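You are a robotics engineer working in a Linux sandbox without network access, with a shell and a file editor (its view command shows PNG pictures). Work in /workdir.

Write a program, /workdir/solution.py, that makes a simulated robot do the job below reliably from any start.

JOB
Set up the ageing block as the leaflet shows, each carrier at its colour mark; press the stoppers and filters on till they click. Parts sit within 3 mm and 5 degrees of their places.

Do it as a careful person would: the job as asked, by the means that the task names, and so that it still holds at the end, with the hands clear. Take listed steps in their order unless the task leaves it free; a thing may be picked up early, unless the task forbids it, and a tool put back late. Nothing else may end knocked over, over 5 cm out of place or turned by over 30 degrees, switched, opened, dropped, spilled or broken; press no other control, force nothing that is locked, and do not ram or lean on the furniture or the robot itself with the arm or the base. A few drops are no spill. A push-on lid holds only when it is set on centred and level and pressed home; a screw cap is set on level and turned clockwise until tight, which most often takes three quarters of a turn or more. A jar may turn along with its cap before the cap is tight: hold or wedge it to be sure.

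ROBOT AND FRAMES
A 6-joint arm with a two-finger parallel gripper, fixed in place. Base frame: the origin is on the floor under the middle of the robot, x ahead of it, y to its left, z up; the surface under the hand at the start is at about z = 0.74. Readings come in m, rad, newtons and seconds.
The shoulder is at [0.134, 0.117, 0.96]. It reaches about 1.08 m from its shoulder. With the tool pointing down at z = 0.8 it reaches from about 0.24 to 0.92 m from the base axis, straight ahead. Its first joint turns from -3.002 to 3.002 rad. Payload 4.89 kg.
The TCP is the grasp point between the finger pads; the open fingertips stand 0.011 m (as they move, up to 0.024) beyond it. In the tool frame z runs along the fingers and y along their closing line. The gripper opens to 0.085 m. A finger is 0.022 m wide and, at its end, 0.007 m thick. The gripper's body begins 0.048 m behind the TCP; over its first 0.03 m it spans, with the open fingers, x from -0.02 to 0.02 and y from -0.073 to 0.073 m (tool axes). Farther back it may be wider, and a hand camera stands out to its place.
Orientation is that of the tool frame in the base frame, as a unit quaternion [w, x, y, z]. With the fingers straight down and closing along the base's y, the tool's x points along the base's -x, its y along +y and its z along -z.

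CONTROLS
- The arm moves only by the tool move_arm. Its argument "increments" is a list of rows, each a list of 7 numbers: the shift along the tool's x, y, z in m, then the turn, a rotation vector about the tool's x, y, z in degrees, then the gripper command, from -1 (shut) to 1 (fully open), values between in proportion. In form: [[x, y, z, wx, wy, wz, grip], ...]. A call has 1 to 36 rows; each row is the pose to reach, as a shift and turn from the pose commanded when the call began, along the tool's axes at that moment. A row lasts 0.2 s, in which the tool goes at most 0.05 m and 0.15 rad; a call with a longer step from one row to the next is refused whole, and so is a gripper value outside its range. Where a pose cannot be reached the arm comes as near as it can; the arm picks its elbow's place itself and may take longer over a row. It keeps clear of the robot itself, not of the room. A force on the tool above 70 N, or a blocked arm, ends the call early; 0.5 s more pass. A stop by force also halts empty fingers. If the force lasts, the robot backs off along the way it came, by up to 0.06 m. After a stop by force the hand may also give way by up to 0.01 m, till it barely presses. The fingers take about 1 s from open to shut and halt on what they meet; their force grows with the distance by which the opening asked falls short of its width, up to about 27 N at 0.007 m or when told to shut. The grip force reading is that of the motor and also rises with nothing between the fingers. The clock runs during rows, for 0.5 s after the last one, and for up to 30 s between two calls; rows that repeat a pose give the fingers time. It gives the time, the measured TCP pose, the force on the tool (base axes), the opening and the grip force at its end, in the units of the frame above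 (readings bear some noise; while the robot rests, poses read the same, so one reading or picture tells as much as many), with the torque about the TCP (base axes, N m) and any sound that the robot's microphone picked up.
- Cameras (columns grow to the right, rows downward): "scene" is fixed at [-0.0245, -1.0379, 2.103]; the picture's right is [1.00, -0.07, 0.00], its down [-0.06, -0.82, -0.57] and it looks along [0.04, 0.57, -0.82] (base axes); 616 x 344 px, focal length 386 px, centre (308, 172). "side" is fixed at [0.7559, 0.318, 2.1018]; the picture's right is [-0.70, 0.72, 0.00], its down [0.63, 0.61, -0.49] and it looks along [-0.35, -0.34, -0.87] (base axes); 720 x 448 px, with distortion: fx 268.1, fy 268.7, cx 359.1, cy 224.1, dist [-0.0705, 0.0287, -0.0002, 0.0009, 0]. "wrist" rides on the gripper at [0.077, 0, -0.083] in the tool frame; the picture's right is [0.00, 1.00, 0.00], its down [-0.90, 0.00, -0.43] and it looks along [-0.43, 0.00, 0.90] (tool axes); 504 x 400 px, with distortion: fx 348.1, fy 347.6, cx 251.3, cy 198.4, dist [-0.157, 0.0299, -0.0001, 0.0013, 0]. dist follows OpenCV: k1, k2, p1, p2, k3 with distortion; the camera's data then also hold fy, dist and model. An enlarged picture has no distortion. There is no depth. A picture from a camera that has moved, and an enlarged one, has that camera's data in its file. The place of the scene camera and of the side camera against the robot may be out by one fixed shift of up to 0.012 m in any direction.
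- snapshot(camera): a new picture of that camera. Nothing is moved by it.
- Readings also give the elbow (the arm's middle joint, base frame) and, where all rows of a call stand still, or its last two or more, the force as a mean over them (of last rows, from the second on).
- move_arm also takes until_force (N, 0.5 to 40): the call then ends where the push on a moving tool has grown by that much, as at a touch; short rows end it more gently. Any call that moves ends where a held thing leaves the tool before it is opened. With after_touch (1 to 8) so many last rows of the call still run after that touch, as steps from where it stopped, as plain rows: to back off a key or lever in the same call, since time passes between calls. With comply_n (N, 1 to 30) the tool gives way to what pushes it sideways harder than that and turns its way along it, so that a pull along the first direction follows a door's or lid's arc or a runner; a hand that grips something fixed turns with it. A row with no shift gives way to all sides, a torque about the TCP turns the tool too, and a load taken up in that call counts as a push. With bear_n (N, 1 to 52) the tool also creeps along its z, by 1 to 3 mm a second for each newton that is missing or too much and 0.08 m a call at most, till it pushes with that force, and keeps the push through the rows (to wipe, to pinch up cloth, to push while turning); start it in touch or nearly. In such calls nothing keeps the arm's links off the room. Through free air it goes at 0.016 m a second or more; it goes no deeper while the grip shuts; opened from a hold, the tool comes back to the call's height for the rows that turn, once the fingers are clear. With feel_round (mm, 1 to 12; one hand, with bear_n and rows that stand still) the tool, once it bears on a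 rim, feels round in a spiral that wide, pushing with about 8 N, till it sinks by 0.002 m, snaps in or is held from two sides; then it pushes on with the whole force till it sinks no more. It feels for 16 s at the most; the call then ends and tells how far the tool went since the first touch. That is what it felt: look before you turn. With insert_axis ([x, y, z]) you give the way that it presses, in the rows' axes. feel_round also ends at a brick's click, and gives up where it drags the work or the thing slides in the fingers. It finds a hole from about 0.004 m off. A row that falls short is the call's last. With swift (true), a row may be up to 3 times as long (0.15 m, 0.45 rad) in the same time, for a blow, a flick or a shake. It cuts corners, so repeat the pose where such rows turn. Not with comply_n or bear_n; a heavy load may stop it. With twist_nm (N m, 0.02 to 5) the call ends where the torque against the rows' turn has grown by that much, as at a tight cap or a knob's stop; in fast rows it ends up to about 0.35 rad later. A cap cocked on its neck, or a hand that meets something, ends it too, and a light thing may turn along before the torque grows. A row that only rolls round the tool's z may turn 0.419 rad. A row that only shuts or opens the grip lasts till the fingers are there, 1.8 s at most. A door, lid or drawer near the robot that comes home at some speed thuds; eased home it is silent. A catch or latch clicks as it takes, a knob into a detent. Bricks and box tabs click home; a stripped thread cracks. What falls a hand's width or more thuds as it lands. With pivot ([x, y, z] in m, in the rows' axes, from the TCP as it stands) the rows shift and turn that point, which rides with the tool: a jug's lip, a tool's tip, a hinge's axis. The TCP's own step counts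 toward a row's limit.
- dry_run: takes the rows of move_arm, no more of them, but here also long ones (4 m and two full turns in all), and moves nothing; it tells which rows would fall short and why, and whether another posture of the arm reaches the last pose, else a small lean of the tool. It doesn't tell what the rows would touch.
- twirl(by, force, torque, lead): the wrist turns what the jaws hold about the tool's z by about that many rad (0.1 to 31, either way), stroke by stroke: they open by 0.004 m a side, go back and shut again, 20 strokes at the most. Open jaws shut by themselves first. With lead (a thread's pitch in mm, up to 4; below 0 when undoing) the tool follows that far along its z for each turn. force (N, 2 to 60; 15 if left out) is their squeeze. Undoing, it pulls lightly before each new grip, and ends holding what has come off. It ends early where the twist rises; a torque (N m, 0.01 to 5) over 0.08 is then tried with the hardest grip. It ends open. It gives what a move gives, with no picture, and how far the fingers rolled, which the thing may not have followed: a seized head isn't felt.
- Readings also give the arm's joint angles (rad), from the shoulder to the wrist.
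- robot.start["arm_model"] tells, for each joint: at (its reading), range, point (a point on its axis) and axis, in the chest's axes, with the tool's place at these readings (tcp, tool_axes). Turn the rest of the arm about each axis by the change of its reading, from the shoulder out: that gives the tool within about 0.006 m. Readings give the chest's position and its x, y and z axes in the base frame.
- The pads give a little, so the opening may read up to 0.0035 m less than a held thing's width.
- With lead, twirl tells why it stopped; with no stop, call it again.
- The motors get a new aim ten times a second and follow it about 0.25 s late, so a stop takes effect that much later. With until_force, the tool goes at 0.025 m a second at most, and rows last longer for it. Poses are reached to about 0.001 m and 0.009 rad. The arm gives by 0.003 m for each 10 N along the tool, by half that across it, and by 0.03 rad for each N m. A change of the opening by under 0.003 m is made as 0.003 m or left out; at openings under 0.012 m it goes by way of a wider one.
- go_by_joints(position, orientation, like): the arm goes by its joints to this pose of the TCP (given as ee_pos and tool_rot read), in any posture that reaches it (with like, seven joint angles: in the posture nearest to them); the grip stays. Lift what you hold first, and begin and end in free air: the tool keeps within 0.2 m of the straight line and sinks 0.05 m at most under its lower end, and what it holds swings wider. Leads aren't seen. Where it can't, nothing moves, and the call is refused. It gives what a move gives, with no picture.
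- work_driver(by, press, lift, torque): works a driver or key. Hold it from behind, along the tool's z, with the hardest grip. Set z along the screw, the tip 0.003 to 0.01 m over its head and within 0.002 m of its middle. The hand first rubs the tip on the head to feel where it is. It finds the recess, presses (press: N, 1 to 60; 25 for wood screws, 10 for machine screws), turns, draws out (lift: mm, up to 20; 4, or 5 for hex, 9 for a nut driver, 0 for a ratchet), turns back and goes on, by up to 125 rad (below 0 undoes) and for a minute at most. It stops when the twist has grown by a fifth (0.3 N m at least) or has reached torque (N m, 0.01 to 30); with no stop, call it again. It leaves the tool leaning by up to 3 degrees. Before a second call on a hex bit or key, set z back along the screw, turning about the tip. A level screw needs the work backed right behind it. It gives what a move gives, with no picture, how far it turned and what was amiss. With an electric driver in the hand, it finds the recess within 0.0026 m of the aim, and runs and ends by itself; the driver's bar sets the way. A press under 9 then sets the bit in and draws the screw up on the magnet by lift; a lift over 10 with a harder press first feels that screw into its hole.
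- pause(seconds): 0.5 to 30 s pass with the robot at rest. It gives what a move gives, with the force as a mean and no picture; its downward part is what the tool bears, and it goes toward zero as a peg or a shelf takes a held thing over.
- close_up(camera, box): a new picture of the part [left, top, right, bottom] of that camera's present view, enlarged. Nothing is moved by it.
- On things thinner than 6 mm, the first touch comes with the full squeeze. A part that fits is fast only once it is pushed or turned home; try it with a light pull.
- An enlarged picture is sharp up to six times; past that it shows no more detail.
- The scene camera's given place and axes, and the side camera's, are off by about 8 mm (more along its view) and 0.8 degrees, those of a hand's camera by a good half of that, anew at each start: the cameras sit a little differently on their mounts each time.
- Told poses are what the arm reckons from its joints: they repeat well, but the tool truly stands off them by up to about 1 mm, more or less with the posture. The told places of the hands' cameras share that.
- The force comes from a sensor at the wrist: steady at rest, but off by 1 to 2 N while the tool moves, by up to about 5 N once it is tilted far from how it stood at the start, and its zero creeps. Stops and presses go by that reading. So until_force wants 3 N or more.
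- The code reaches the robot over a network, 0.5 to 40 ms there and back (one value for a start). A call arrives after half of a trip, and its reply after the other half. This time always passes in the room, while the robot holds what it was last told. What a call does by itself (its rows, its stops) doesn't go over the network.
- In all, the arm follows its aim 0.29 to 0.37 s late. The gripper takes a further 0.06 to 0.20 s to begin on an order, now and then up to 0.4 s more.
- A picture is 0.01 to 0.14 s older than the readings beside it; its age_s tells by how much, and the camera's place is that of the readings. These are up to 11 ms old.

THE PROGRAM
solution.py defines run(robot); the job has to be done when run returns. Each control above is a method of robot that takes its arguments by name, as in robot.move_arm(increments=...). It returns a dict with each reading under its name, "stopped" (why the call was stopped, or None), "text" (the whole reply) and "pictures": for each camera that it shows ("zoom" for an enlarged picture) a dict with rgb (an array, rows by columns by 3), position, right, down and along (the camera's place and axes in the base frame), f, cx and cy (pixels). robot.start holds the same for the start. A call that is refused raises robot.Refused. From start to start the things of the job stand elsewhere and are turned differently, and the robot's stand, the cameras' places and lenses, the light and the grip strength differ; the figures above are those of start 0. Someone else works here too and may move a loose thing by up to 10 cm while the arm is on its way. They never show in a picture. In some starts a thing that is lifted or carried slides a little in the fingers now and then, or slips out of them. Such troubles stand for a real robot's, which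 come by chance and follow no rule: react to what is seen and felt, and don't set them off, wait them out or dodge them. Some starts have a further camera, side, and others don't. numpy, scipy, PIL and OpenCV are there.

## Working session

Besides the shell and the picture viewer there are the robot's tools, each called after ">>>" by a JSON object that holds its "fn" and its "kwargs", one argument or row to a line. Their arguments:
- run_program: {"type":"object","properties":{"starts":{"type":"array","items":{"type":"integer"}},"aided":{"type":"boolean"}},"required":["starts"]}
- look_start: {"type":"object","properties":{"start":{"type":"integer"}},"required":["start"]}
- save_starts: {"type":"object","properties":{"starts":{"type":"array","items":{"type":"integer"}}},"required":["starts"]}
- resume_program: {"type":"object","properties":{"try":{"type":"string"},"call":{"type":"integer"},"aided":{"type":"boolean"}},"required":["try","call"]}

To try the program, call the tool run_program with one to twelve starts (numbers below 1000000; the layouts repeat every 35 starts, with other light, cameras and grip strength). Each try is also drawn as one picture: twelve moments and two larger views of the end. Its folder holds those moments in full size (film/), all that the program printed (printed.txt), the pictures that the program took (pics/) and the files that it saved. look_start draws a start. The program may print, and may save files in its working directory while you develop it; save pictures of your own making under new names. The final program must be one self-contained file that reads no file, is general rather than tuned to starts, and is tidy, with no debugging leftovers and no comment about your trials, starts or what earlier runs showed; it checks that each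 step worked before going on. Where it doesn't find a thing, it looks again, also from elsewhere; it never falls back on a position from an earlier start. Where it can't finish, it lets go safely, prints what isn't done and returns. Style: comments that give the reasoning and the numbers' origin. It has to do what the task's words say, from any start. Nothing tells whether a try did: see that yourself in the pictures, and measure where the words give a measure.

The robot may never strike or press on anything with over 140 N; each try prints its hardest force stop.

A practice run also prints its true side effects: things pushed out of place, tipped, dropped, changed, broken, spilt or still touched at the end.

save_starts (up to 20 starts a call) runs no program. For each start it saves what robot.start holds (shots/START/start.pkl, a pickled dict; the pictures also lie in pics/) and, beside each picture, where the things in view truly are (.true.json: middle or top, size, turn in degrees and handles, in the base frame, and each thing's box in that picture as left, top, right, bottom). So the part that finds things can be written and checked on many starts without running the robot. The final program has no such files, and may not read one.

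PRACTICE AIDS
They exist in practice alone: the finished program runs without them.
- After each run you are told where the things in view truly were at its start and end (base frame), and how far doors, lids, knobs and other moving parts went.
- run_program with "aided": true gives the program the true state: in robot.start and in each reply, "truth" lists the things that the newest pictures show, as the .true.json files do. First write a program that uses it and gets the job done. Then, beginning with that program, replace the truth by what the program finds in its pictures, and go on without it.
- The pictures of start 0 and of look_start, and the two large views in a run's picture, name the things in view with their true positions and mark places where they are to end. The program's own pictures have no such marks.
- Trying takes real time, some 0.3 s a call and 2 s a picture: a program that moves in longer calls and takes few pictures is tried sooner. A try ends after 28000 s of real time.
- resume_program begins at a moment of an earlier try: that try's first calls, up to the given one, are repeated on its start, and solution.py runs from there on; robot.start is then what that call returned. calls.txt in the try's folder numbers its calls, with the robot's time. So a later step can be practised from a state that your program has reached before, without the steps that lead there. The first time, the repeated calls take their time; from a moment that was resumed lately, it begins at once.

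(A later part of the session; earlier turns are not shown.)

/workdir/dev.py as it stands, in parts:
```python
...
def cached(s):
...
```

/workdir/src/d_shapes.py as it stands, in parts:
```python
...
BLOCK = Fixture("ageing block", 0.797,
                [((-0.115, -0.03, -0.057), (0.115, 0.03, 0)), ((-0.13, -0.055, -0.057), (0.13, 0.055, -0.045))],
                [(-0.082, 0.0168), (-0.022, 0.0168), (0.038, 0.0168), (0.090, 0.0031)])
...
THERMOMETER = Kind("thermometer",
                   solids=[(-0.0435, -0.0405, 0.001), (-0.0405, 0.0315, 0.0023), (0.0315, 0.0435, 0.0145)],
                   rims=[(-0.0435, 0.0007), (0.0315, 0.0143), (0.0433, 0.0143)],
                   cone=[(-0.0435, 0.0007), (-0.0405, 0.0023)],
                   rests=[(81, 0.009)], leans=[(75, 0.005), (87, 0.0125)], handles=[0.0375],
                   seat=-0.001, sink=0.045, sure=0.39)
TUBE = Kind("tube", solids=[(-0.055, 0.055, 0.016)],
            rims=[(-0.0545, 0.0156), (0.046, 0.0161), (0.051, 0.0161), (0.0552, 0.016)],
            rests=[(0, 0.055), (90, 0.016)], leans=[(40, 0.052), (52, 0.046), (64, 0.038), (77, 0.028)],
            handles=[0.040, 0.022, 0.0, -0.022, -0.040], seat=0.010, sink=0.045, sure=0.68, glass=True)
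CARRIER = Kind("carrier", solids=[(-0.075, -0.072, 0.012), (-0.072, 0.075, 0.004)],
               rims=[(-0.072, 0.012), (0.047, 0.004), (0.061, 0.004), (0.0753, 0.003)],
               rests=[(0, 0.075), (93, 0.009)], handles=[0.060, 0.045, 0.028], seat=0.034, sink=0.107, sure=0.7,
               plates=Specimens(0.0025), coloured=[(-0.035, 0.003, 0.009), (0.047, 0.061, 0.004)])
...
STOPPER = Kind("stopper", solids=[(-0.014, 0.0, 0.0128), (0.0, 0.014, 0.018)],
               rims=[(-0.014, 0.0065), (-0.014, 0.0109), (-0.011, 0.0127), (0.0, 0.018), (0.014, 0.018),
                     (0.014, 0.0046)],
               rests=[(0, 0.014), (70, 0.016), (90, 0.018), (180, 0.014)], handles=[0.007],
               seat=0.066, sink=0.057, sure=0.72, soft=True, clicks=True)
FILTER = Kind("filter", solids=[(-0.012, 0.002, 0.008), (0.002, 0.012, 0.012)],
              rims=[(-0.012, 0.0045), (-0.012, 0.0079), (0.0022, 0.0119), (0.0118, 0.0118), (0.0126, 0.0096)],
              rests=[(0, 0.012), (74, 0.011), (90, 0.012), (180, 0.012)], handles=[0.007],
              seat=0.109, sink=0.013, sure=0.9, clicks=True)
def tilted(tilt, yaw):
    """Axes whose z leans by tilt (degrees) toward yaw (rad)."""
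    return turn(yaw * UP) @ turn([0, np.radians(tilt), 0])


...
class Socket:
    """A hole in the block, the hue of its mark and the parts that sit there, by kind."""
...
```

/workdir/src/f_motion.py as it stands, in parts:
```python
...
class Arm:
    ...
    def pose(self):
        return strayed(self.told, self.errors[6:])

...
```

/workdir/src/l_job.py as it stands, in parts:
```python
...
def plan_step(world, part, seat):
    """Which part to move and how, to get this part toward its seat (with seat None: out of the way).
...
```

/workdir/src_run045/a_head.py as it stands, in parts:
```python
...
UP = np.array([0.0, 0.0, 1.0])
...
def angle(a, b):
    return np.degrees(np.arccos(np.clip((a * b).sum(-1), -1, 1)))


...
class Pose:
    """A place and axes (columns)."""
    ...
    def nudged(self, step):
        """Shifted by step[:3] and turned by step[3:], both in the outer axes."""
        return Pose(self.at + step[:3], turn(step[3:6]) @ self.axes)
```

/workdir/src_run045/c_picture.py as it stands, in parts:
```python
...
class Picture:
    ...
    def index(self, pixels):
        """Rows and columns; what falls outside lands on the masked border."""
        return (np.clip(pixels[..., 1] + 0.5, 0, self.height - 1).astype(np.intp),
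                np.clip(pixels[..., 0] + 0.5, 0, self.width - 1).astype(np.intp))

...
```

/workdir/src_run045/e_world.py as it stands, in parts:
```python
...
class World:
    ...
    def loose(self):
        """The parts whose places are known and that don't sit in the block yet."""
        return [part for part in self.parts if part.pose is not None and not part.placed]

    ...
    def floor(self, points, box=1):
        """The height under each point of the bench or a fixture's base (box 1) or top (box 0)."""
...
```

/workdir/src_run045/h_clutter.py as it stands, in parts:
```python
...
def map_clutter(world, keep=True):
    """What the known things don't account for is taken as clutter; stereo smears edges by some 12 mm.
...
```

```bash
cd /workdir; cat plansim.py; cat drv/log.py; ls runs/046_start2105 | tail -20; grep -n "filter" runs/041_start1071/log.txt | cut -c1-160 | tail -22
```

```text
"offline: plan the whole job from perturbed true poses"
from dev import *
import sys
def sim(s,seed,move=0.0):
    rng=np.random.default_rng(seed)
    w,cloud=cached(s); w.cloud=cloud; map_clutter(w)
    for p in w.parts:
        p.pose=p.pose.nudged(np.r_[rng.normal(0,.001,2),rng.normal(0,.0005),0,0,rng.normal(0,.02)])
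    names="b1 b2 b3 hole".split(); *bores,hole=[Socket(n,x) for n,x in zip(names,BLOCK.holes[:,0])]
    for p,b in zip([p for p in w.parts if p.kind is CARRIER],bores): p.hue=b.hue=np.eye(3)[bores.index(b)]
    log=[]
    for kind,socket in [(THERMOMETER,hole)]+[(k,b) for k in (TUBE,CARRIER,STOPPER,FILTER) for b in bores]:
        seat=socket.seat(w.fixtures[BLOCK],kind)
        for n in range(8):
            parts=candidates(w,kind,socket); first=in_the_way(w,kind,seat) or parts
            part=min(first,key=lambda p:plan_seating(w,p,seat).cost) if len(first)>1 else first[0]
            try: part,plan=plan_step(w,part,seat if part in parts else None)
            except Trouble as t: log.append(f'FAIL {kind.name}'); break
            part.pose=plan.drop*plan.grip.hold
            if plan.grip.gape<GAPE: log.append(f'narrow {part}')
            if plan.seating: part.placed=True; socket.parts[kind]=part; break
            log.append(f'move {part}'[:9])
            part.pose=part.pose.nudged(np.r_[rng.normal(0,.001,2),0,0,0,rng.normal(0,.02)])
        else: log.append(f'LOOP {kind.name}')
    return log
for s in map(int,sys.argv[2:]):
    for seed in range(int(sys.argv[1])): print(s,seed,sim(s,seed),flush=True)


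import os, time, sys
_LOG = open("log.txt", "w"); _N = [0]; _R = [None]; _T0 = time.time()
np.set_printoptions(precision=3, suppress=True, linewidth=200)
import pickle
def note(*a, picture=None, curves=(), keep=None, truth=None):
    tag = ""
    if keep is not None:
        pickle.dump(dict(rgb=picture.rgb, f=picture.f, centre=picture.centre, cam=(picture.camera.at, picture.camera.axes), open=np.packbits(picture.open),
                         tool=(keep.pose.at, keep.pose.axes), hold=(keep.hold.at, keep.hold.axes), opening=keep.opening, width=keep.grip.width, kind=keep.held.kind.name), open(f"n{_N[0] + 1:03d}.pkl", "wb"))
    if truth is not None and "truth" in _R[0].robot.start:
        T = [t for t in _R[0].robot.snapshot(camera="wrist")["truth"] if t["name"] == "specimen carrier" and norm(np.array(t["centre"]) - truth.at) < 0.02]
        a += ("TRUE", [round((t["yaw"] - np.degrees(np.arctan2(truth.axes[1, 0], truth.axes[0, 0])) + 90) % 180 - 90, 1) for t in T])
    if picture is not None:
        _N[0] += 1; tag = f"[n{_N[0]:03d}]"
        im = picture.rgb[:, :, ::-1].copy(); im[~picture.open] = im[~picture.open] * 0.7
        for p, _, seen in curves:
            for u in picture.project(p[seen]):
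                if np.abs(u).max() < 3000: cv2.circle(im, (int(u[0] * 8), int(u[1] * 8)), 8, (0, 0, 255), -1, cv2.LINE_AA, 3)
        cv2.putText(im, f"{tag} {a[0]}", (3, 16), 0, .55, (0, 255, 255)); cv2.imwrite(f"n{_N[0]:03d}.jpg", im)
    print(f"{_R[0].reading['time']:.0f}", *[f"{v:.4g}" if isinstance(v, (float, np.floating)) else v for v in a], tag, file=_LOG, flush=True)
_init = Arm.__init__
def _arm(s, *a): _init(s, *a); _R[0] = s
Arm.__init__ = _arm
_rows = Arm.rows
def _logged(s, poses, rest=1, **o):
    r = _rows(s, poses, rest, **o)
    if s.reading.get("heard") or (r and "until_force" not in o): note("!!", s.reading.get("heard"), r, s.pose.at, s.opening)
    return r
Arm.rows = _logged
_ti = Trouble.__init__
def _trouble(s, m): _ti(s, m); note("TROUBLE", m)
Trouble.__init__ = _trouble
_run = run
def run(robot):
    _run(robot); import resource; note("end", time.time() - _T0, resource.getrusage(0).ru_maxrss // 1024)
n111.jpg
n111.pkl
n112.jpg
n113.jpg
n113.pkl
n114.jpg
n115.jpg
n115.pkl
n116.jpg
n117.jpg
n117.pkl
n118.jpg
n119.jpg
n119.pkl
n120.jpg
n121.jpg
n121.pkl
pics
printed.txt
solution.py
163:976 sits filter [0.947 0.928] [ 1.077 -1.203  0.171] 0.2098 [n071]
165:987 inspect filter 1.32 [ 0.894 -0.299  0.753] 179.6 0.0004882 
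166:987 plan filter 5.444 False 16.72 30.07 30 
167:998 hover filter [0.988] 0.0004799 True [n073]
168:1002 grip filter 0.0236 0.024 16.72 30.1 [0.3 0.1 0.5] 
169:1002 taken filter 0.9565 [-0.028  0.173 -0.026] [ 0.201 -0.01  -0.047] [0.011 0.   ] [n074]
170:1016 set down filter [-0.267  0.492  0.947] stopped in row 6: the force on the tool changed by as much as was asked; the commanded pose now lies on the row'
171:1029 inspect filter 1.324 [0.712 0.2   0.761] 179.7 0.001974 
172:1035 inspect filter 1.336 [0.712 0.2   0.761] 179.7 0.00038 
173:1035 plan filter 11.52 False 11.62 59.99 30 
174:1045 hover filter [0.972] 0.000647 True [n075]
175:1049 grip filter 0.0236 0.024 11.62 30.3 [ 0.6 -0.3  2.4] 
176:1049 taken filter 0.9411 [ 0.041 -0.541  0.059] [-0.109  0.014  0.299] [0.003 0.   ] [n076]
177:1063 set down filter [0.555 0.493 0.867] stopped in row 6: the force on the tool changed by as much as was asked; the commanded pose now lies on the row's l
178:1072 inspect filter 1.314 [0.714 0.2   0.761] 92.64 0.002326 
179:1077 inspect filter 1.335 [0.715 0.2   0.761] 91.84 0.0005293 
180:1077 plan filter 4.152 True 1.7 54.34 37.5 
181:1088 hover filter [0.88] 0.0004604 True [n077]
182:1093 grip filter 0.0232 0.024 1.7 31.2 [0.7 0.1 1.8] 
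183:1093 taken filter 0.8998 [-0.043 -0.778 -0.051] [-0.025 -0.014  0.797] [0.001 0.   ] [n078]
184:1101 held filter 0.9836 [0.56  0.152 0.647] [-0.041  0.175  0.045] first 0.9836 other 0.9844 [n079]
188:1122 sits filter [0.95  0.963] [ 0.383 -0.464  0.485] 0.1327 [n081]
```

```bash
cd /workdir; cat src/e_world.py; cat src/k_hands.py
```

```text
# ---------------------------------------------------------------- room to move

@functools.lru_cache(64)
def hand_spheres(opening):
    """Spheres (centre in the tool frame, radius) that cover the hand; the fingers come first."""
    half, tip = opening / 2, tip_depth(opening)
    finger = [(x, half + y, tip, 0.0) for x in (-0.0105, 0.0105) for y in (0.0, 0.007)]
    finger += [(x, half + r, tip - back, r) for x in (-0.007, 0.0, 0.007)
               for back, r in ((0.004, 0.004), (0.011, 0.004), (0.019, 0.005), (0.029, 0.006))]
    finger += [(x, half + 0.014, tip - 0.049, 0.014) for x in (-0.005, 0.005)]
    finger += [(0.0, y, z, 0.021) for y in (0.022, 0.043 + 0.11 * opening) for z in (-0.067, -0.087)]
    body = [(0.0, 0.0, -0.068, 0.021)] + [(0.0, 0.0, z, 0.043) for z in span(-0.27, -0.105, 0.03)]
    body += [(0.083, 0.0, -0.095, 0.023), (0.055, 0.0, -0.11, 0.012)]
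    body += [(-0.043, y, z, 0.017) for y in (-0.009, 0.009) for z in (-0.09, -0.11)]
    return np.array(finger + [(x, -y, z, r) for x, y, z, r in finger] + body)


# Of those spheres each finger has 22.
FINGER_SPHERES = 44
# How far each finger stands off a part before it shuts and after it opens, where there is room for that.
GAPE = 0.007


def fingertips(opening):
    """The middles of the fingers' ends in the tool frame."""
    return np.array([(0, side * (opening / 2 + 0.0035), tip_depth(opening)) for side in (-1, 1)])


def arm_spheres(q):
    """Centres and radii of spheres over the wrist and the forearm."""
    elbow, first, second, third = forward(q)[2]
    links = [(second, third, (-0.2, 0.2, 0.6), 0.045), (first, second, (-0.1, 0.3, 0.65), 0.048),
             (first, elbow, (0.12, 0.25, 0.4, 0.6), 0.045)]
    return (np.stack([a + (b - a) * share for a, b, shares, _ in links for share in shares], -2),
            np.array([radius for _, _, shares, radius in links for _ in shares]))


class World:
    """What is known to stand on the bench."""

    CELL = 0.008

    def __init__(self):
        self.fixtures, self.parts = {}, []
        self.cloud, self.clutter, self.bench_colour = None, None, None
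        self.corner = np.array([-0.4, -1.4, BENCH])
        # How far the hand may be planned into the clutter's outline, and how wide it is planned to open.
        self.brush, self.gape = 0.0, GAPE
        # Where the fingertips were at grips that failed: something too low to be mapped may lie there.
        self.snags = np.empty((0, 3))

    def move_block(self, pose):
        """What sits in the block goes along with it."""
        step = pose * self.fixtures.get(BLOCK, pose).inverse()
        self.fixtures[BLOCK] = pose
        for part in self.parts:
            if part.placed:
                part.pose = step * part.pose

    def solids(self, skip=(), boards=True):
        """Each solid's pose and half sizes: three for a box, radius and half height if round."""
        for fixture, pose in self.fixtures.items():
            for low, high in fixture.boxes[:2 if boards or fixture is BLOCK else 1]:
                yield Pose(pose((low + high) / 2), pose.axes), (high - low) / 2
        for part in self.parts:
            if part not in skip and part.pose is not None:
                for low, high, radius in part.kind.solids:
                    yield (Pose(part.pose((low + high) / 2 * UP), part.pose.axes),
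                           np.array([radius, (high - low) / 2]))
                if part.kind.plates is not None:
                    yield Pose(part.pose(-0.035 * UP), part.pose.axes), np.array([0.011, 0.035])

    def gaps(self, points, skip=(), within=0.09, boards=True):
        """Distances from points to the nearest known thing, the bench top aside."""
        flat = points.reshape(-1, 3)
        gap = np.full(len(flat), within)
        low, high = flat.min(0, initial=9) - within, flat.max(0, initial=-9) + within
        for pose, half in self.solids(skip, boards):
            if (pose.at + norm(half) < low).any() or (pose.at - norm(half) > high).any():
                continue
            near = np.flatnonzero((np.abs(flat - pose.at) < norm(half) + within).all(1))
            local = np.abs((flat[near] - pose.at) @ pose.axes)
            if len(half) == 2:
                local = np.stack([np.hypot(local[:, 0], local[:, 1]), local[:, 2]], 1)
            over = local - half
            gap[near] = np.minimum(gap[near], norm(np.maximum(over, 0)) + np.minimum(over.max(1), 0))
        return gap.reshape(points.shape[:-1])

    def clutter_gaps(self, points):
        """Distances from points to whatever else the stereo pictures showed."""
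        if self.clutter is None:
            return np.ones(points.shape[:-1])
        cells = (points.reshape(-1, 3) - self.corner) / self.CELL - 0.5
        return ndimage.map_coordinates(self.clutter, cells.T, order=1, mode="nearest").reshape(points.shape[:-1])

    def set_clutter(self, points):
        """Takes all beneath these points as solid."""
        shape = (225, 350, 70)
        cells = np.floor((points - self.corner) / self.CELL).astype(int)
        cells = cells[((cells >= 0) & (cells < shape)).all(1)]
        top = np.full(shape[:2], -1)
        np.maximum.at(top, (cells[:, 0], cells[:, 1]), cells[:, 2])
        # Plain faces give no points, and the fingers hide the tops of tall things: gaps of
        # 0.04 m are closed, and of 0.13 m between what stands over 0.16 m high.
        top = np.maximum(ndimage.grey_closing(top, size=5), ndimage.grey_closing(np.where(top > 20, top, -1), size=17))
        # Squared distances within each level, then across to the levels below; 0.1 m is far enough.
        far = 13
        levels = np.dstack([cv2.distanceTransform(np.uint8(top < k), cv2.DIST_L2, cv2.DIST_MASK_PRECISE)
                            for k in range(shape[2])]).clip(0, far) ** 2
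        for k in reversed(range(shape[2])):
            steps = np.arange(min(k, far) + 1)
            levels[..., k] = (np.sqrt((levels[..., k - steps] + steps ** 2).min(-1)) - 0.5) * self.CELL
        self.clutter = levels

    def room(self, q, opening, skip=(), load=None):
        """The least clearance of the fingers and of the rest of the robot at joint angles q (n, 6).

        load: spheres of a held part, in the tool frame; they count with the rest."""
        at, axes, _ = forward(q)
        spheres = hand_spheres(opening) if load is None else np.vstack([hand_spheres(opening), load])
        links, link_radii = arm_spheres(q)
        centres = np.concatenate([at[:, None] + spheres[:, :3] @ axes.transpose(0, 2, 1), links], 1)
        radii = np.concatenate([spheres[:, 3], link_radii])
        gap = np.minimum(self.gaps(centres, skip, within=0.08), centres[..., 2] - BENCH) - radii
        other = self.clutter_gaps(centres) - radii + self.brush
        # The stereo points are only good to some 8 mm, so fingers may come that much nearer.
        return (np.minimum(gap, other + 0.008)[:, :FINGER_SPHERES].min(1),
                np.minimum(gap, other)[:, FINGER_SPHERES:].min(1))

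    def in_sight(self, points, camera, skip=(), clutter=True):
        """Whether no known thing stands between each point and the camera (glass doesn't count)."""
        skip = list(skip) + [part for part in self.parts if part.kind.glass]
        steps = np.concatenate([span(0.004, 0.06, 0.004), span(0.066, 0.2, 0.007)])
        line = points[..., None, :] + steps[:, None] * unit(camera - points)[..., None, :]
        clear = self.gaps(line, skip, within=0.002).min(-1) > 0
        # Clutter is mapped coarsely, so only what lies well inside it counts as hidden.
        return clear & (self.clutter_gaps(line[..., 6::2, :]).min(-1) > -0.003) if clutter else clear

    def loose(self):
        """The parts whose places are known and that don't sit in the block yet."""
        return [part for part in self.parts if part.pose is not None and not part.placed]

    def strike_out(self, picture):
        """Takes the fixtures' edges out of a picture, so that no part is fitted to them."""
        picture.strike_out([pose(line) for fixture, pose in self.fixtures.items() for line in fixture.lines])
        return picture

    def taken(self, part, pose):
        """Whether the part at this pose would run through a loose one or one of its own kind."""
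        others = World()
        others.parts = [other for other in self.parts
                        if other is not part and (other.kind is part.kind or not other.placed)]
        return others.gaps(pose(part.kind.spheres()[:, :3])).min() < 0.001

    def floors(self, place):
        """The heights on which something at this place may rest."""
        low = float(self.floor(place))
        return sorted({low, max(low, float(self.floor(place, 0)))})

    def floor(self, points, box=1):
        """The height under each point of the bench or a fixture's base (box 1) or top (box 0)."""
        height = np.full(np.shape(points)[:-1], BENCH)
        for fixture, pose in self.fixtures.items():
            low, high = fixture.boxes[box]
            local = pose.inverse()(points)[..., :2]
            height = np.where(((local > low[:2]) & (local < high[:2])).all(-1), fixture.top + high[2], height)
        return height


# ---------------------------------------------------------------- taking and setting down

# A push (N) that tells a touch from the 1 to 2 N by which the reading is off in motion.
TOUCH = 4.0
# Rows this long (m) take the tool along at 7.5 mm/s; a stop takes 0.35 s, and so comes some 9 N late.
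CREEP = 0.0015
# A stopper is gripped only this much (m) under its width, with some 10 N: a hard grip would squash
# its bore, which is just 1.2 mm wider than the stem.
GENTLE = 0.0057
# How far a held part may be off its expected pose: shifts across, along the closing line and upward
# (m), roll, pitch and spin (rad), then its apparent size and its squash (shares; blur changes them by
# 1 or 2 %). On its rest it keeps its height and slant; aloft it may sink between the pads and swing.
RESTING = (0.0015, 0.002, 0.0002, 0.02, 0.003, 0.3, 0.02, 0.03)
ALOFT = (0.001, 0.001, 0.003, 0.01, 0.05, 0.1, 0.02, 0.0)
# Against the size that it showed on its rest, a thick part's size tells a slide along the line of sight.
SLID = (0.004, 0.001, 0.004, 0.01, 0.05, 0.1, 0.004, 0.01)


def holding(arm):
    """Whether the fingers still press on something as wide as the part; the pads give by up to 0.0035 m."""
    return (arm.held is not None and arm.reading["grasp_force"] > 0.6 and arm.opening > 0.0003
            and -0.005 - 0.005 * arm.held.kind.soft < arm.opening - arm.grip.width < 0.003)


def fit_held(arm, picture, leeway, start=(0.0,) * 6):
    """Fits the held part to the picture, beginning this far (shifts and turns) off its expected pose.

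    Returns the share of edges found, its pose in the tool frame, and its apparent size and squash."""
    kind, tool, hold = arm.held.kind, arm.pose, arm.hold
    closing, start = np.array([0, 1.0, 0]), np.array([*start, *arm.looks])
    shifts = frame(UP @ tool.axes, closing)
    turns = np.column_stack([np.cross(closing, hold.axis), closing, hold.axis])
    handle = hold.inverse()((tip_depth(arm.opening) - 0.008) * UP)[2] * UP
    squash = min(arm.opening / arm.grip.width, 1) if kind.soft else 1

    def moved(x):
        pivot = Pose(hold(handle), hold.axes).nudged(np.concatenate([shifts @ x[:3], turns @ x[3:6]]))
        return Pose(pivot(-handle), pivot.axes)

    def outline(x, _):
        x = start + x
        pose = moved(x)
        points, tangents, seen = kind.outline(pose, tool.inverse()(picture.camera.at))
        # It is scaled about its lower end, which has to be right for the end to find its hole.
        end = pose(-kind.half * UP)
        points = end + (points - end) * (1 + x[6]) * (1, squash + x[7], 1)
        return tool(points), tangents @ tool.axes.T, seen

    x, _, shares = fit_outline(outline, (*leeway[:7], leeway[7] * kind.soft), [picture],
                               (0.0025, 0.0015, 0.001, 0.0005, 0.0005))
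    return shares[0], moved(start + x), (start + x)[6:]


def held_picture(arm):
    return arm.world.strike_out(arm.close_up(extent(arm.held.kind, arm.pose * arm.hold), 0.01))


def grasp(arm, part, grip, tool):
    """Takes the open hand down to this pose and shuts it on the part."""
    world, kind = arm.world, part.kind
    arm.set_fingers(grip.opened)
    above = tool.shifted(0.05 * UP)
    arm.travel(above)
    # It may have been moved while the arm was on its way.
    picture = arm.close_up(extent(kind, part.pose), 0.008)
    in_view = picture.shows(extent(kind, part.pose)).mean() > 0.3
    pose, shares = fit_part(world, part, part.pose, [world.strike_out(picture)], (0.002, 0.001),
                            (0.001, 0.001, 0.0003, 0, 0, 0.01))
    note("hover", part, shares, apart(kind, pose, part.pose), in_view, picture=picture)
    if in_view and not part.placed and (shares[0] < 0.3 or apart(kind, pose, part.pose) > 0.004):
        raise Trouble(f"the {part} is no longer where it was")
    arm.line(tool, until_force=TOUCH)
    if 0.002 < norm(arm.pose.at - tool.at) < 0.008:
        # So far down there are only leads and plugs, off which a fingertip slides.
        note("nudge", arm.pose.at - tool.at)
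        arm.line(tool.shifted(-0.001 * UP), step=CREEP / 3, until_force=2 * TOUCH)
    snags = np.vstack([world.snags, arm.pose(fingertips(arm.asked))])
    if norm(arm.pose.at - tool.at) > 0.0025:
        note("blocked", arm.pose.at - tool.at, arm.reading["stopped"])
        world.snags = snags
        arm.line(above)
        raise Trouble(f"the fingers met something on the way to the {part}")
    arm.set_fingers(grip.width - GENTLE if kind.soft else 0)
    arm.held, arm.grip, arm.hold, arm.looks = part, grip, arm.pose.inverse() * part.pose, (0.0, 0.0)
    note("grip", part, arm.opening, grip.width, grip.seating_cost, arm.reading["grasp_force"], arm.force)
    if not holding(arm):
        world.snags = snags
        release(arm)
        raise Trouble(f"the fingers didn't get hold of the {part}")


def take(arm, part, plan, rise):
    """Grips a part as planned and lifts it by rise."""
    grasp(arm, part, plan.grip, plan.pick)
    # The pads have centred it, and may have rolled it.
    picture = held_picture(arm)
    share, hold, looks = fit_held(arm, picture, RESTING)
    note("taken", part, share, (hold.at - arm.hold.at) * 1000, np.degrees(rotvec(hold.axes @ arm.hold.axes.T)), looks, picture=picture, curves=[part.kind.outline(arm.pose * hold, picture.camera.at)], keep=arm)
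    if share > 0.35 and apart(part.kind, hold, arm.hold) < 0.005:
        arm.hold, arm.looks = hold, looks
    part.pose = None
    if arm.line(arm.pose.shifted(rise * UP), until_force=15) or not holding(arm):
        raise Trouble(f"the {part} didn't come up ({arm.reading['stopped']})")


def release(arm):
    """Opens the fingers a little and draws them up and off the part."""
    arm.held.pose = arm.pose * arm.hold
    arm.held = None
    arm.set_fingers(max(arm.grip.width, arm.opening) + 2 * arm.grip.gape)
    arm.line(arm.pose.shifted(0.05 * UP), step=0.01)


def sight_held(arm):
    """Measures how the part sits between the pads; it may have slid or swung. Returns by how much."""
    kind, picture, before = arm.held.kind, held_picture(arm), arm.hold
    thick, thin = kind.radius > 0.015, kind in (THERMOMETER, CARRIER)

    def best_fit(leeway, across, closing, up, pitch):
        fits = [fit_held(arm, picture, leeway, start)[:2] for start in grid(across, closing, up, [0], pitch, [0])]
        return max(fits, key=lambda fit: fit[0] - 5 * apart(kind, before, fit[1]))

    # Both fingers together shift by up to 0.002 m along their closing line as the part comes free.
    share, hold = best_fit(ALOFT, [0], [-0.0015, 0, 0.0015], span(-0.009, 0.003, 0.003) if thin else [0], [0])
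    other_share, other = best_fit(SLID if thick else ALOFT, [-0.003, 0, 0.003], [hold.at[1] - before.at[1]],
                                  span(-0.009, 0.003, 0.003), span(-0.45, 0.45, 0.15))
    first = share  # dbg
    # One rim is easily taken for the next, so a fit far off has to be clearly better.
    if other_share > share + 0.12 or (thick and other_share > share and apart(kind, hold, other) > 0.002):
        share, hold = other_share, other
    note("held", arm.held, share, (hold.at - arm.hold.at) * 1000, np.degrees(rotvec(hold.axes @ arm.hold.axes.T)), "first", first, "other", other_share, picture=picture, curves=[arm.held.kind.outline(arm.pose * hold, picture.camera.at)], keep=arm)
    if share < 0.35:
        raise Trouble(f"the {arm.held} can't be made out in the fingers")
    arm.hold = hold
    return apart(kind, before, hold)


def placing(arm, goal, rise, keyed=False):
    """The best pose of the tool that brings the held part to goal: (cost, pose)."""
    options = Options(arm.world, arm.held, goal, rise, only=Grip(arm.hold, arm.grip.width, arm.grip.gape))
    options.weigh(0)
    costs = options.cost[0] + 0.5 * np.abs(options.q[0] - arm.joints) @ EFFORT + keying(SPINS, keyed)
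    return costs.min(), options.tool(0, costs.argmin())


def lower(arm, goal, beyond, force=TOUCH):
    """Goes down to goal and up to beyond past it, creeping near it, till the part is borne."""
    above = goal.shifted(0.005 * UP)
    if arm.pose.at[2] > above.at[2] and arm.line(above, step=0.004, until_force=force):
        return
    arm.line(goal.shifted(-beyond * UP), step=CREEP, until_force=force)


def set_down(arm, tool):
    """Sets the held part down, the tool being at this pose when it rests."""
    arm.travel(tool.shifted(0.05 * UP))
    lower(arm, tool, 0.012)
    note("set down", arm.held, (arm.pose.at - tool.at) * 1000, arm.reading["stopped"])
    release(arm)


def put_aside(arm):
    """Gets rid of the held part at a free place, in any way that it can rest there."""
    world, part = arm.world, arm.held
    cost, tool = min([placing(arm, halt, 0.05) for halt in halts(world, part, 180)] + [(np.inf, None)],
                     key=lambda pair: pair[0])
    if not np.isfinite(cost):
        # No pose suits, so it is lowered as it hangs, till it touches.
        spots, spheres = free_spots(world, part), arm.load()
        if not spots:
            raise Trouble(f"there is no free place for the {part}")
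        low = (arm.pose(spheres[:, :3])[:, 2] - spheres[:, 3]).min()
        middle = (arm.pose * arm.hold).at
        tool = arm.pose.shifted(spots[0] - (middle[0], middle[1], min(low, arm.lowest(arm.joints[None])[0])))
    set_down(arm, tool)


# ---------------------------------------------------------------- seating

def sight_target(arm, socket):
    """Where the held part's middle is as it enters, and at the end; None if the place isn't seen.

    Part and place are seen in one view, so the arm's and the camera's errors drop out."""
    kind, block = arm.held.kind, arm.world.fixtures[BLOCK]
    seat, carrier = socket.seat(block, kind), socket.parts.get(CARRIER)
    if carrier:
        picture = arm.close_up(extent(STEM, carrier.pose)[:-1], 0.02)
    else:
        stretch = np.clip([socket.x - 0.06, socket.x + 0.06], -0.115, 0.115)
        picture = arm.close_up(block(grid(stretch, (-0.03, 0.03), (0,))), 0.008)
    for low, high, radius in () if kind.glass else kind.solids:
        rims = np.vstack([circle((0, 0, z), radius + 0.0005, 16)[0] for z in (low, high)])
        picture.cover((arm.pose * arm.hold)(rims))

    def fit_stem(start):
        x, _, shares = fit_outline(lambda x, _: STEM.outline(carrier.pose.shifted(start + x), picture.camera.at),
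                                   (0.002, 0.002, 0), [picture], (0.002, 0.001, 0.0005))
        return shares[0] - 20 * norm(start + x), start + x

    if carrier:
        # The stem has some play in the tube and in the stopper.
        share, shift = best_of([fit_stem(start) for start in grid((-0.003, 0, 0.003), (-0.003, 0, 0.003), (0,))])
        mouth = carrier.pose(CARRIER.half * UP) + shift
        curves = [STEM.outline(carrier.pose.shifted(shift), picture.camera.at)]  # dbg
    else:
        pose, (share,) = fit_fixture(BLOCK, block, [picture], (0.002, 0.001, 0.0005), height=0.0003)
        shift = socket.seat(pose, kind).at - seat.at
        # A tube may lean a little in its bore.
        lean = socket.parts[TUBE].pose.axis * (TUBE.seat + TUBE.half) if TUBE in socket.parts else 0
        mouth = seat.at + shift + lean
        curves = [BLOCK.outline(pose)]  # dbg
    note("target", share, shift * 1000, (mouth - seat.at)[:2] * 1000, picture=picture, curves=curves)
    if share < 0.35 or norm(shift) > 0.005:
        return None
    return np.array([*mouth[:2], seat.at[2] + kind.sink]), seat.at + shift * (1, 1, 0)


def enter(arm, axes, mouth, feel):
    """Brings the held part's middle to mouth and on into the opening; tells whether it went in."""
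    kind = arm.held.kind
    over = Pose(mouth + 0.005 * UP - axes @ arm.hold.at, axes)
    inside = over.shifted(-(0.005 + min(0.01, kind.sink / 2)) * UP)
    if not arm.line(over, step=0.005, until_force=TOUCH):
        arm.settle(over)
    # After a stop the hand may have backed off, so a slower touch follows.
    if not (arm.line(inside, step=CREEP, until_force=TOUCH + 2)
            and arm.line(inside, step=CREEP / 3, until_force=TOUCH)):
        # In a gentle grip a part that has missed tips or slides unfelt.
        return not kind.soft or sight_held(arm) < 0.0045
    note("rim", ((arm.pose * arm.hold).at - mouth) * 1000, arm.force)
    if feel:
        arm.rows([arm.pose], rest=3, bear_n=8, feel_round=4, insert_axis=[float(v) for v in -UP @ arm.pose.axes])
        note("felt", ((arm.pose * arm.hold).at - mouth) * 1000, arm.reading["text"][-200:])
    else:
        # A picture leaves open how far along the line of sight the part's end is; the touch tells.
        sight_held(arm)
        part = arm.pose * arm.hold
        sight = part(-kind.half * UP) - arm.pose(LENS)
        depth = np.clip(mouth[2] - part.at[2], -0.008, 0.008)
        arm.hold = arm.pose.inverse() * part.shifted(sight * depth / sight[2])
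    return arm.clicked or (arm.pose * arm.hold).at[2] < mouth[2] - 0.004


def push_home(arm, end):
    """Slides the held part down till its middle is at end; tells whether it is home."""
    kind = arm.held.kind
    home = Pose(end - arm.pose.axes @ arm.hold.at, arm.pose.axes)
    if kind.soft:
        # Only a hard grip can press it, which is safe once its plug (0.014 m long) is at the tube.
        for force in (TOUCH, 2 * TOUCH):
            lower(arm, home.shifted(0.003 * UP), 0, force)
            if arm.pose.at[2] < home.at[2] + 0.016:
                break
        else:
            return False
        arm.set_fingers(0)
    for force in (15, 22, 30, 38) if kind.clicks else (TOUCH + 2, 10, 15):
        if not arm.clicked:
            # The arm gives by 0.3 mm a newton.
            lower(arm, home, 0.008 + 0.0003 * force, force)
        left = arm.pose.at[2] - home.at[2]
        note("push", force, left * 1000, arm.force, arm.opening, arm.clicked)
        if arm.clicked if kind.clicks else left < 0.003:
            return True
    # It may have slid down between the pads unseen. So deep in, it can be let go and looked at.
    return not kind.clicks and left < 0.02


def seat_held(arm, socket):
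    """Brings the held part into its socket and lets go of it there."""
    world, part, kind = arm.world, arm.held, arm.held.kind
    misses, searched = 0, False
    for _ in range(8):
        seat = socket.seat(world.fixtures[BLOCK], kind)
        cost, tool = placing(arm, seat, kind.sink + HOVER, kind is CARRIER)
        if not np.isfinite(cost):
            raise Trouble(f"the {part} can't be seated as it is held")
        arm.travel(tool.shifted((kind.sink + HOVER) * UP))
        if sight_held(arm) > 0.006:
            continue
        target = sight_target(arm, socket)
        if target is None and searched:
            raise Trouble(f"the place for the {part} can't be made out")
        if target is None:
            searched = True
            refit_block(arm, find_block(arm))
            continue
        cost, tool = placing(arm, seat, kind.sink + HOVER, kind is CARRIER)
        if not np.isfinite(cost) or angle(tool.axes[:, 1], arm.pose.axes[:, 1]) > 25:
            continue
        mouth, end = target
        arm.clicked = False
        entered = enter(arm, tool.axes, mouth, feel=misses > 0 and not kind.soft)
        # Where it was felt in, the touch knows the place better than the camera.
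        if entered and push_home(arm, end + ((arm.pose * arm.hold).at - mouth) * (1, 1, 0)):
            return release(arm)
        if not holding(arm):
            raise Trouble(f"the {part} slipped out of the fingers")
        if entered and kind.clicks and not arm.asked:
            # Squeezed onto the stem, it would pull the carrier out with it.
            release(arm)
            break
        misses += 1
        rise = seat.at[2] + kind.sink + HOVER - (arm.pose * arm.hold).at[2]
        if arm.line(arm.pose.shifted(rise * UP), until_force=15) or misses > 2:
            break
    raise Trouble(f"the {part} doesn't go home")


def refit_block(arm, block):
    """Measures the block anew from above, near this pose."""
    pictures = []
    for side in (-1, 1):
        overlook(arm, bearing(block.at) + side * 0.15, min(norm(block.at[:2] - SHOULDER[:2]) - 0.15, 0.66), 1.22, 7)
        pictures.append(arm.close_up(block(BLOCK.points), 0.02))
    block, shares = fit_fixture(BLOCK, block, pictures)
    note("block", block.at, shares)
    if shares.max() > 0.5:
        arm.world.move_block(block)


def sits(arm, part, socket):
    """Checks from close by that a part sits at its place, within the job's 3 mm and 5 degrees."""
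    world, kind = arm.world, part.kind
    tried = []
    for attempt in range(3):
        if attempt == 2:
            # The block is not fixed, and may have been pushed along.
            refit_block(arm, world.fixtures[BLOCK])
        seat = socket.seat(world.fixtures[BLOCK], kind)
        pictures, sights = close_views(arm, part, seat, tried)
        tried += sights
        pose, shares = fit_part(world, part, Pose(seat.at, frame(UP, part.pose.axes[:, 1])), pictures)
        note("sits", part, shares, (pose.at - seat.at) * 1000, angle(pose.axis, UP), picture=pictures[0], curves=[kind.outline(pose, pictures[0].camera.at)])
        off = pose.at - seat.at
        # Sideways the hole leaves it 2 mm of play at most, so there the camera's own 1.5 mm are allowed for.
        if shares.mean() > 0.45 and abs(off[2]) < 0.003 and norm(off[:2]) < 0.0045 and angle(pose.axis, UP) < 4.5:
            part.pose = pose
            if CARRIER in socket.parts:
                # What sits on the stem has centred it.
                carrier = socket.parts[CARRIER]
                carrier.pose = Pose((*pose.at[:2], carrier.pose.at[2]), frame(UP, carrier.pose.axes[:, 1]))
            return True
    return False


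def twist(arm, socket):
    """By how much (rad) a carrier is turned from its place, by an enlarged view of its specimens."""
    world, carrier = arm.world, socket.parts[CARRIER]
    seat = socket.seat(world.fixtures[BLOCK], CARRIER)
    # Seen from low down and up to 50 degrees from face on, one strip shifts against the other by
    # some 0.2 mm a degree; at 25 degrees their edges stand apart best.
    views = [(tool, sight, abs(90 - angle(unit(sight * (1, 1, 0)), seat.axes[:, 0])))
             for tool, sight in arm.viewpoints(seat(-0.01 * UP), (0.2, 0.24, 0.28, 0.33), (48, 55, 62))]
    tried = []
    for _ in range(3 if views else 0):
        tool, sight, _ = min(views, key=lambda view: 0.3 * arm.effort(view[0]) + 4 * norm(view[0](LENS) - seat.at)
                             + 3 * view[1][2] ** 2 + ((view[2] - 25) / 30) ** 2 + 5 * (view[2] > 50)
                             + sum(max(2 - angle(view[1], other) / 15, 0) for other in tried))
        tried.append(sight)
        arm.travel(tool)
        picture = arm.close_up(seat(np.outer((-0.03, 0.008), UP)), 0.012)

        def fit(across, spin):
            start = np.concatenate([across * unit(np.cross(sight, UP)), spin * UP])
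            x, _, shares = fit_outline(lambda x, _: WAIST.outline(seat.nudged(start + x), picture.camera.at),
                                       (0.0015, 0.0015, 0.001, 0, 0, 0.2), [picture],
                                       (0.002, 0.001, 0.0005, 0.0003), noise=0.0001)
            return shares[0], start + x

        share, x = best_of([fit(*start) for start in grid((-0.0015, 0, 0.0015), np.radians(np.arange(-90, 90, 6)))])
        note("twist", np.degrees(x[5]), share, x[:3] * 1000, angle(sight, -UP), abs(90 - angle(unit(sight * (1, 1, 0)), seat.axes[:, 0])), picture=picture, curves=[WAIST.outline(seat.nudged(x), picture.camera.at)], truth=seat)
        if share > 0.55:
            carrier.pose = Pose(carrier.pose.at, seat.nudged(x).axes)
            return (x[5] + np.pi / 2) % np.pi - np.pi / 2
    raise Trouble("the carrier's specimens can't be made out")


def true_up(arm, socket):
    """Turns a carrier where it stands, by its stem or its filter, till it is well within the job's 5 degrees."""
    for _ in range(4):
        off = twist(arm, socket)
        if abs(off) < np.radians(3.5 if FILTER in socket.parts else 2.5):
            return True
        carrier = socket.parts[CARRIER]
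        part = socket.parts.get(FILTER, carrier)
        options = Options(arm.world, part, part.pose, 0.05, (carrier,))
        plan = plan_move(options, options, True)
        if not plan.grip:
            break
        grasp(arm, part, plan.grip, plan.pick)
        back = Pose(part.pose.at, turn(-off * UP)) * Pose(-part.pose.at, np.eye(3))
        arm.line(back * arm.pose)
        carrier.pose = back * carrier.pose
        release(arm)
    return False
```

```bash
cd /workdir; cat dev.py | head -70; cat > flipsim.py <<'E'
"offline: the last part of a kind lies in some attitude at a random place; how many moves does it take?"
from dev import *
import sys
def sim(s,kind,tilt,seed):
    rng=np.random.default_rng(seed*100+s)
    w,cloud=cached(s); w.cloud=cloud; map_clutter(w)
    *bores,hole=[Socket(n,x) for n,x in zip("b1 b2 b3 hole".split(),BLOCK.holes[:,0])]
    steps=[(THERMOMETER,hole)]+[(k,b) for k in (TUBE,CARRIER,STOPPER,FILTER) for b in bores]
    last=steps.index((kind,bores[2]))
    for k,b in steps[:last]:
        p=next(p for p in w.loose() if p.kind is k); p.pose=b.seat(w.fixtures[BLOCK],k); p.placed=True
    part=next(p for p in w.loose() if p.kind is kind)
    h=dict(kind.rests)[tilt]
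    at=part.pose.at*(1,1,0); at=at+(float(w.floor(at))+h+rng.normal(0,.0005))*UP
    part.pose=Pose(at,tilted(tilt,rng.uniform(0,6.3)))
    seat=bores[2].seat(w.fixtures[BLOCK],kind); log=[]
    for n in range(6):
        try: p,plan=plan_step(w,part,seat)
        except Trouble: return log+['FAIL']
        p.pose=plan.drop*plan.grip.hold
        log.append(f"{angle(p.pose.axis,UP):.0f}:{plan.cost:.1f}(w{plan.grip.width*1000:.0f},{angle(plan.pick.axis,-UP):.0f}>{angle(plan.drop.axis,-UP):.0f})")
        if plan.seating: return log
        p.pose=p.pose.nudged(np.r_[rng.normal(0,.001,2),rng.normal(0,.0005),0,0,rng.normal(0,.02)])
    return log+['LOOP']
kind={'f':FILTER,'s':STOPPER}[sys.argv[1]]
for s in map(int,sys.argv[3:]):
    print(s,sim(s,kind,int(sys.argv[2]),0),flush=True)
E
(time python flipsim.py f 180 5 21 0 1 2 3 4 6 7 8) > /tmp/a.txt 2>&1 & (time python flipsim.py s 180 5 21 0 1 2 3 4 6 7 8) > /tmp/b.txt 2>&1; wait; cat /tmp/a.txt /tmp/b.txt
```

```text
import glob,pickle,json,time,sys
for _f in sorted(glob.glob('/workdir/src/*.py')): exec(compile(open(_f).read(),_f,'exec'))
np.set_printoptions(precision=4,suppress=True,linewidth=170)
def draw(pic,curves,sc=1,label=''):
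    im=cv2.resize(pic.rgb[:,:,::-1].copy(),None,fx=sc,fy=sc,interpolation=cv2.INTER_CUBIC)
    for pts,col in curves:
        for u in pic.project(np.reshape(pts,(-1,3))):
            u=(u+0.5)*sc-0.5
            if np.abs(u).max()<5000: cv2.circle(im,(int(round(u[0]*8)),int(round(u[1]*8))),6,col,-1,cv2.LINE_AA,3)
    if label: cv2.putText(im,label,(3,14),0,0.45,(0,255,255),1)
    return im
def mont(ims,cols,out='pics/m.png',sc=1):
    h=max(i.shape[0] for i in ims); w=max(i.shape[1] for i in ims); rows=(len(ims)+cols-1)//cols
    M=np.zeros((rows*h,cols*w,3),np.uint8)
    for k,i in enumerate(ims): M[k//cols*h:k//cols*h+i.shape[0],k%cols*w:k%cols*w+i.shape[1]]=i if i.ndim==3 else i[...,None]
    if sc!=1: M=cv2.resize(M,None,fx=sc,fy=sc,interpolation=cv2.INTER_AREA)
    cv2.imwrite(out,M)
NAMES={'ageing tube':TUBE,'bored stopper':STOPPER,'air filter':FILTER,'dial thermometer':THERMOMETER,'specimen carrier':CARRIER}
def mkpic(r,eye): return Picture(r['data'],Pose(r['at'],r['axes']),r["opening"],np.r_[eye,np.zeros(6)])
def data(s):
    D=pickle.load(open(sorted(glob.glob(f'/workdir/runs/*_start{s}/data.pkl'))[-1],'rb'))
    for k in ('cal','far','near'): D[k]=[mkpic(r,D['eye']) for r in D[k]]
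    D['close']=[(t,[mkpic(r,D['eye']) for r in p]) for t,p in D['close']]; D['block']=Pose(*D['block'])
    return D
def have(): return sorted({int(f.split('start')[1].split('/')[0]) for f in glob.glob('/workdir/runs/*/data.pkl')})
def tpose(t):
    "pose from truth (yaw convention: axis leans toward yaw-90?)"
    return Pose(t['centre'],tilted(t['tilt'],np.radians(t['yaw'])))
def topview(points,mid,truth=()):
    ch=Chart(SHOULDER+0.72*level(mid),mid,(1.0,1.5),0.003)
    im=np.zeros(ch.shape+(3,),np.uint8)
    p=points[np.argsort(points[:,2])]; c=np.round(ch.cells(p)).astype(int); ok=((c>=0)&(c<ch.shape)).all(1)
    col=cv2.applyColorMap(np.clip((p[ok,2]-0.74)/0.3*255,0,255).astype(np.uint8)[:,None],cv2.COLORMAP_TURBO)[:,0]
    im[c[ok,0],c[ok,1]]=col
    for t in truth:
        if t['name'] in NAMES: cv2.circle(im,tuple(np.round(ch.cells(np.array(t['centre']))).astype(int)[::-1].tolist()),7,(255,255,255),1)
    return np.ascontiguousarray(im[::-1,::-1])
import os
def true_parts(D):
    "Parts fitted from truth + close views"
    out=[]
    for t,P in D['close']:
        k=NAMES[t['name']]; best=None
        for dy in ((0,) if t['tilt']<3 or t['tilt']>177 else (0,90,180,270)):
            p0=Pose(t['centre'],tilted(t['tilt'],np.radians(t['yaw']+dy)))
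            x,dev,sh=fit_outline(lambda x,pic:k.outline(p0.nudged(x),pic.camera.at),[.003]*3+[.05]*3,P,(.003,.002,.001,.0006))
            if best is None or sh.sum()>best[0]: best=sh.sum(),p0.nudged(x)
        out.append((t['name'],best[1].at,best[1].axes,t['tilt']))
    return out
def cached(s):
    f=f'/workdir/cache/{s}.pkl'
    if not os.path.exists(f):
        os.makedirs('/workdir/cache',exist_ok=True)
        D=data(s); w=World(); w.fixtures[BLOCK]=D['block']; find_boards(w,D['far']+D['near'])
        pickle.dump(dict(fix={k.name:(p.at,p.axes) for k,p in w.fixtures.items()},cloud=stereo_cloud([D['far'],D['near']]).astype(np.float32),parts=true_parts(D)),open(f,'wb'))
    C=pickle.load(open(f,'rb')); w=World()
    for fx in (BLOCK,TUBE_BOARD,CARRIER_BOARD): w.fixtures[fx]=Pose(*C['fix'][fx.name])
    w.parts=[Part(NAMES[n],Pose(a,b)) for n,a,b,_ in C['parts']]
    return w,C['cloud'].astype(float)
def note(*a,**k): pass
def loadpic(r):
    p=Picture.__new__(Picture); p.rgb=r['rgb']; p.height,p.width=p.rgb.shape[:2]; p.f=r['f']; p.centre=r['centre']; p.camera=p.told=Pose(*r['cam'])
    p.open=r['open'].copy() if r['open'].dtype==bool else np.unpackbits(r['open']).reshape(p.height,p.width).astype(bool)
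    return p
def fake_arm(w,tool,opening=.085):
    a=Arm.__new__(Arm); a.world=w; a.errors=np.zeros(12); a.asked=opening; a.held=a.hold=a.grip=None
    q=inverse(tool.at,tool.axes)[0]; x,y,z,ww=Rotation.from_matrix(tool.axes).as_quat()
    a.reading={'ee_pos':tool.at,'tool_rot':[ww,x,y,z],'joint angles':np.insert(q,2,0),'opening':opening}
    return a
def runpic(d,n,eye,opening=.085):
5 ['90:12.6(w24,60>30)', '0:4.1(w24,52>37)']
21 ['FAIL']
0 ['90:12.3(w24,60>30)', '0:4.3(w24,60>30)']
1 ['90:10.8(w24,60>30)', '0:3.7(w24,52>38)']
2 ['180:5.7(w24,30>30)', '90:11.9(w24,60>30)', '0:4.2(w24,52>38)']
3 ['180:5.2(w24,30>30)', '90:11.9(w24,60>30)', '0:4.3(w24,60>30)']
4 ['90:12.2(w24,60>30)', '0:4.5(w24,52>37)']
6 ['90:12.1(w24,60>30)', '0:4.1(w24,52>38)']
7 ['180:5.7(w24,30>30)', '90:12.7(w24,60>30)', '0:4.5(w24,45>45)']
8 ['90:12.4(w24,60>30)', '0:4.5(w24,60>30)']

real	1m1.988s
user	1m1.217s
sys	0m0.276s
5 ['90:10.2(w36,38>52)', '0:4.2(w36,60>30)']
21 ['90:9.7(w36,52>38)', '0:4.0(w36,60>30)']
0 ['90:9.5(w36,52>37)', '0:3.7(w36,60>30)']
1 ['90:9.4(w36,52>38)', '0:3.8(w36,60>30)']
2 ['90:9.7(w36,52>37)', '0:3.8(w36,60>30)']
3 ['70:9.4(w36,45>65)', '0:2.5(w36,48>22)']
4 ['90:9.7(w36,53>38)', '0:3.9(w36,60>30)']
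6 ['90:9.8(w36,52>38)', '0:4.0(w36,60>30)']
7 ['90:10.0(w36,52>38)', '0:4.2(w36,53>38)']
8 ['90:9.9(w36,52>38)', '0:3.8(w36,60>30)']

real	0m50.381s
user	0m49.557s
sys	0m0.306s
```

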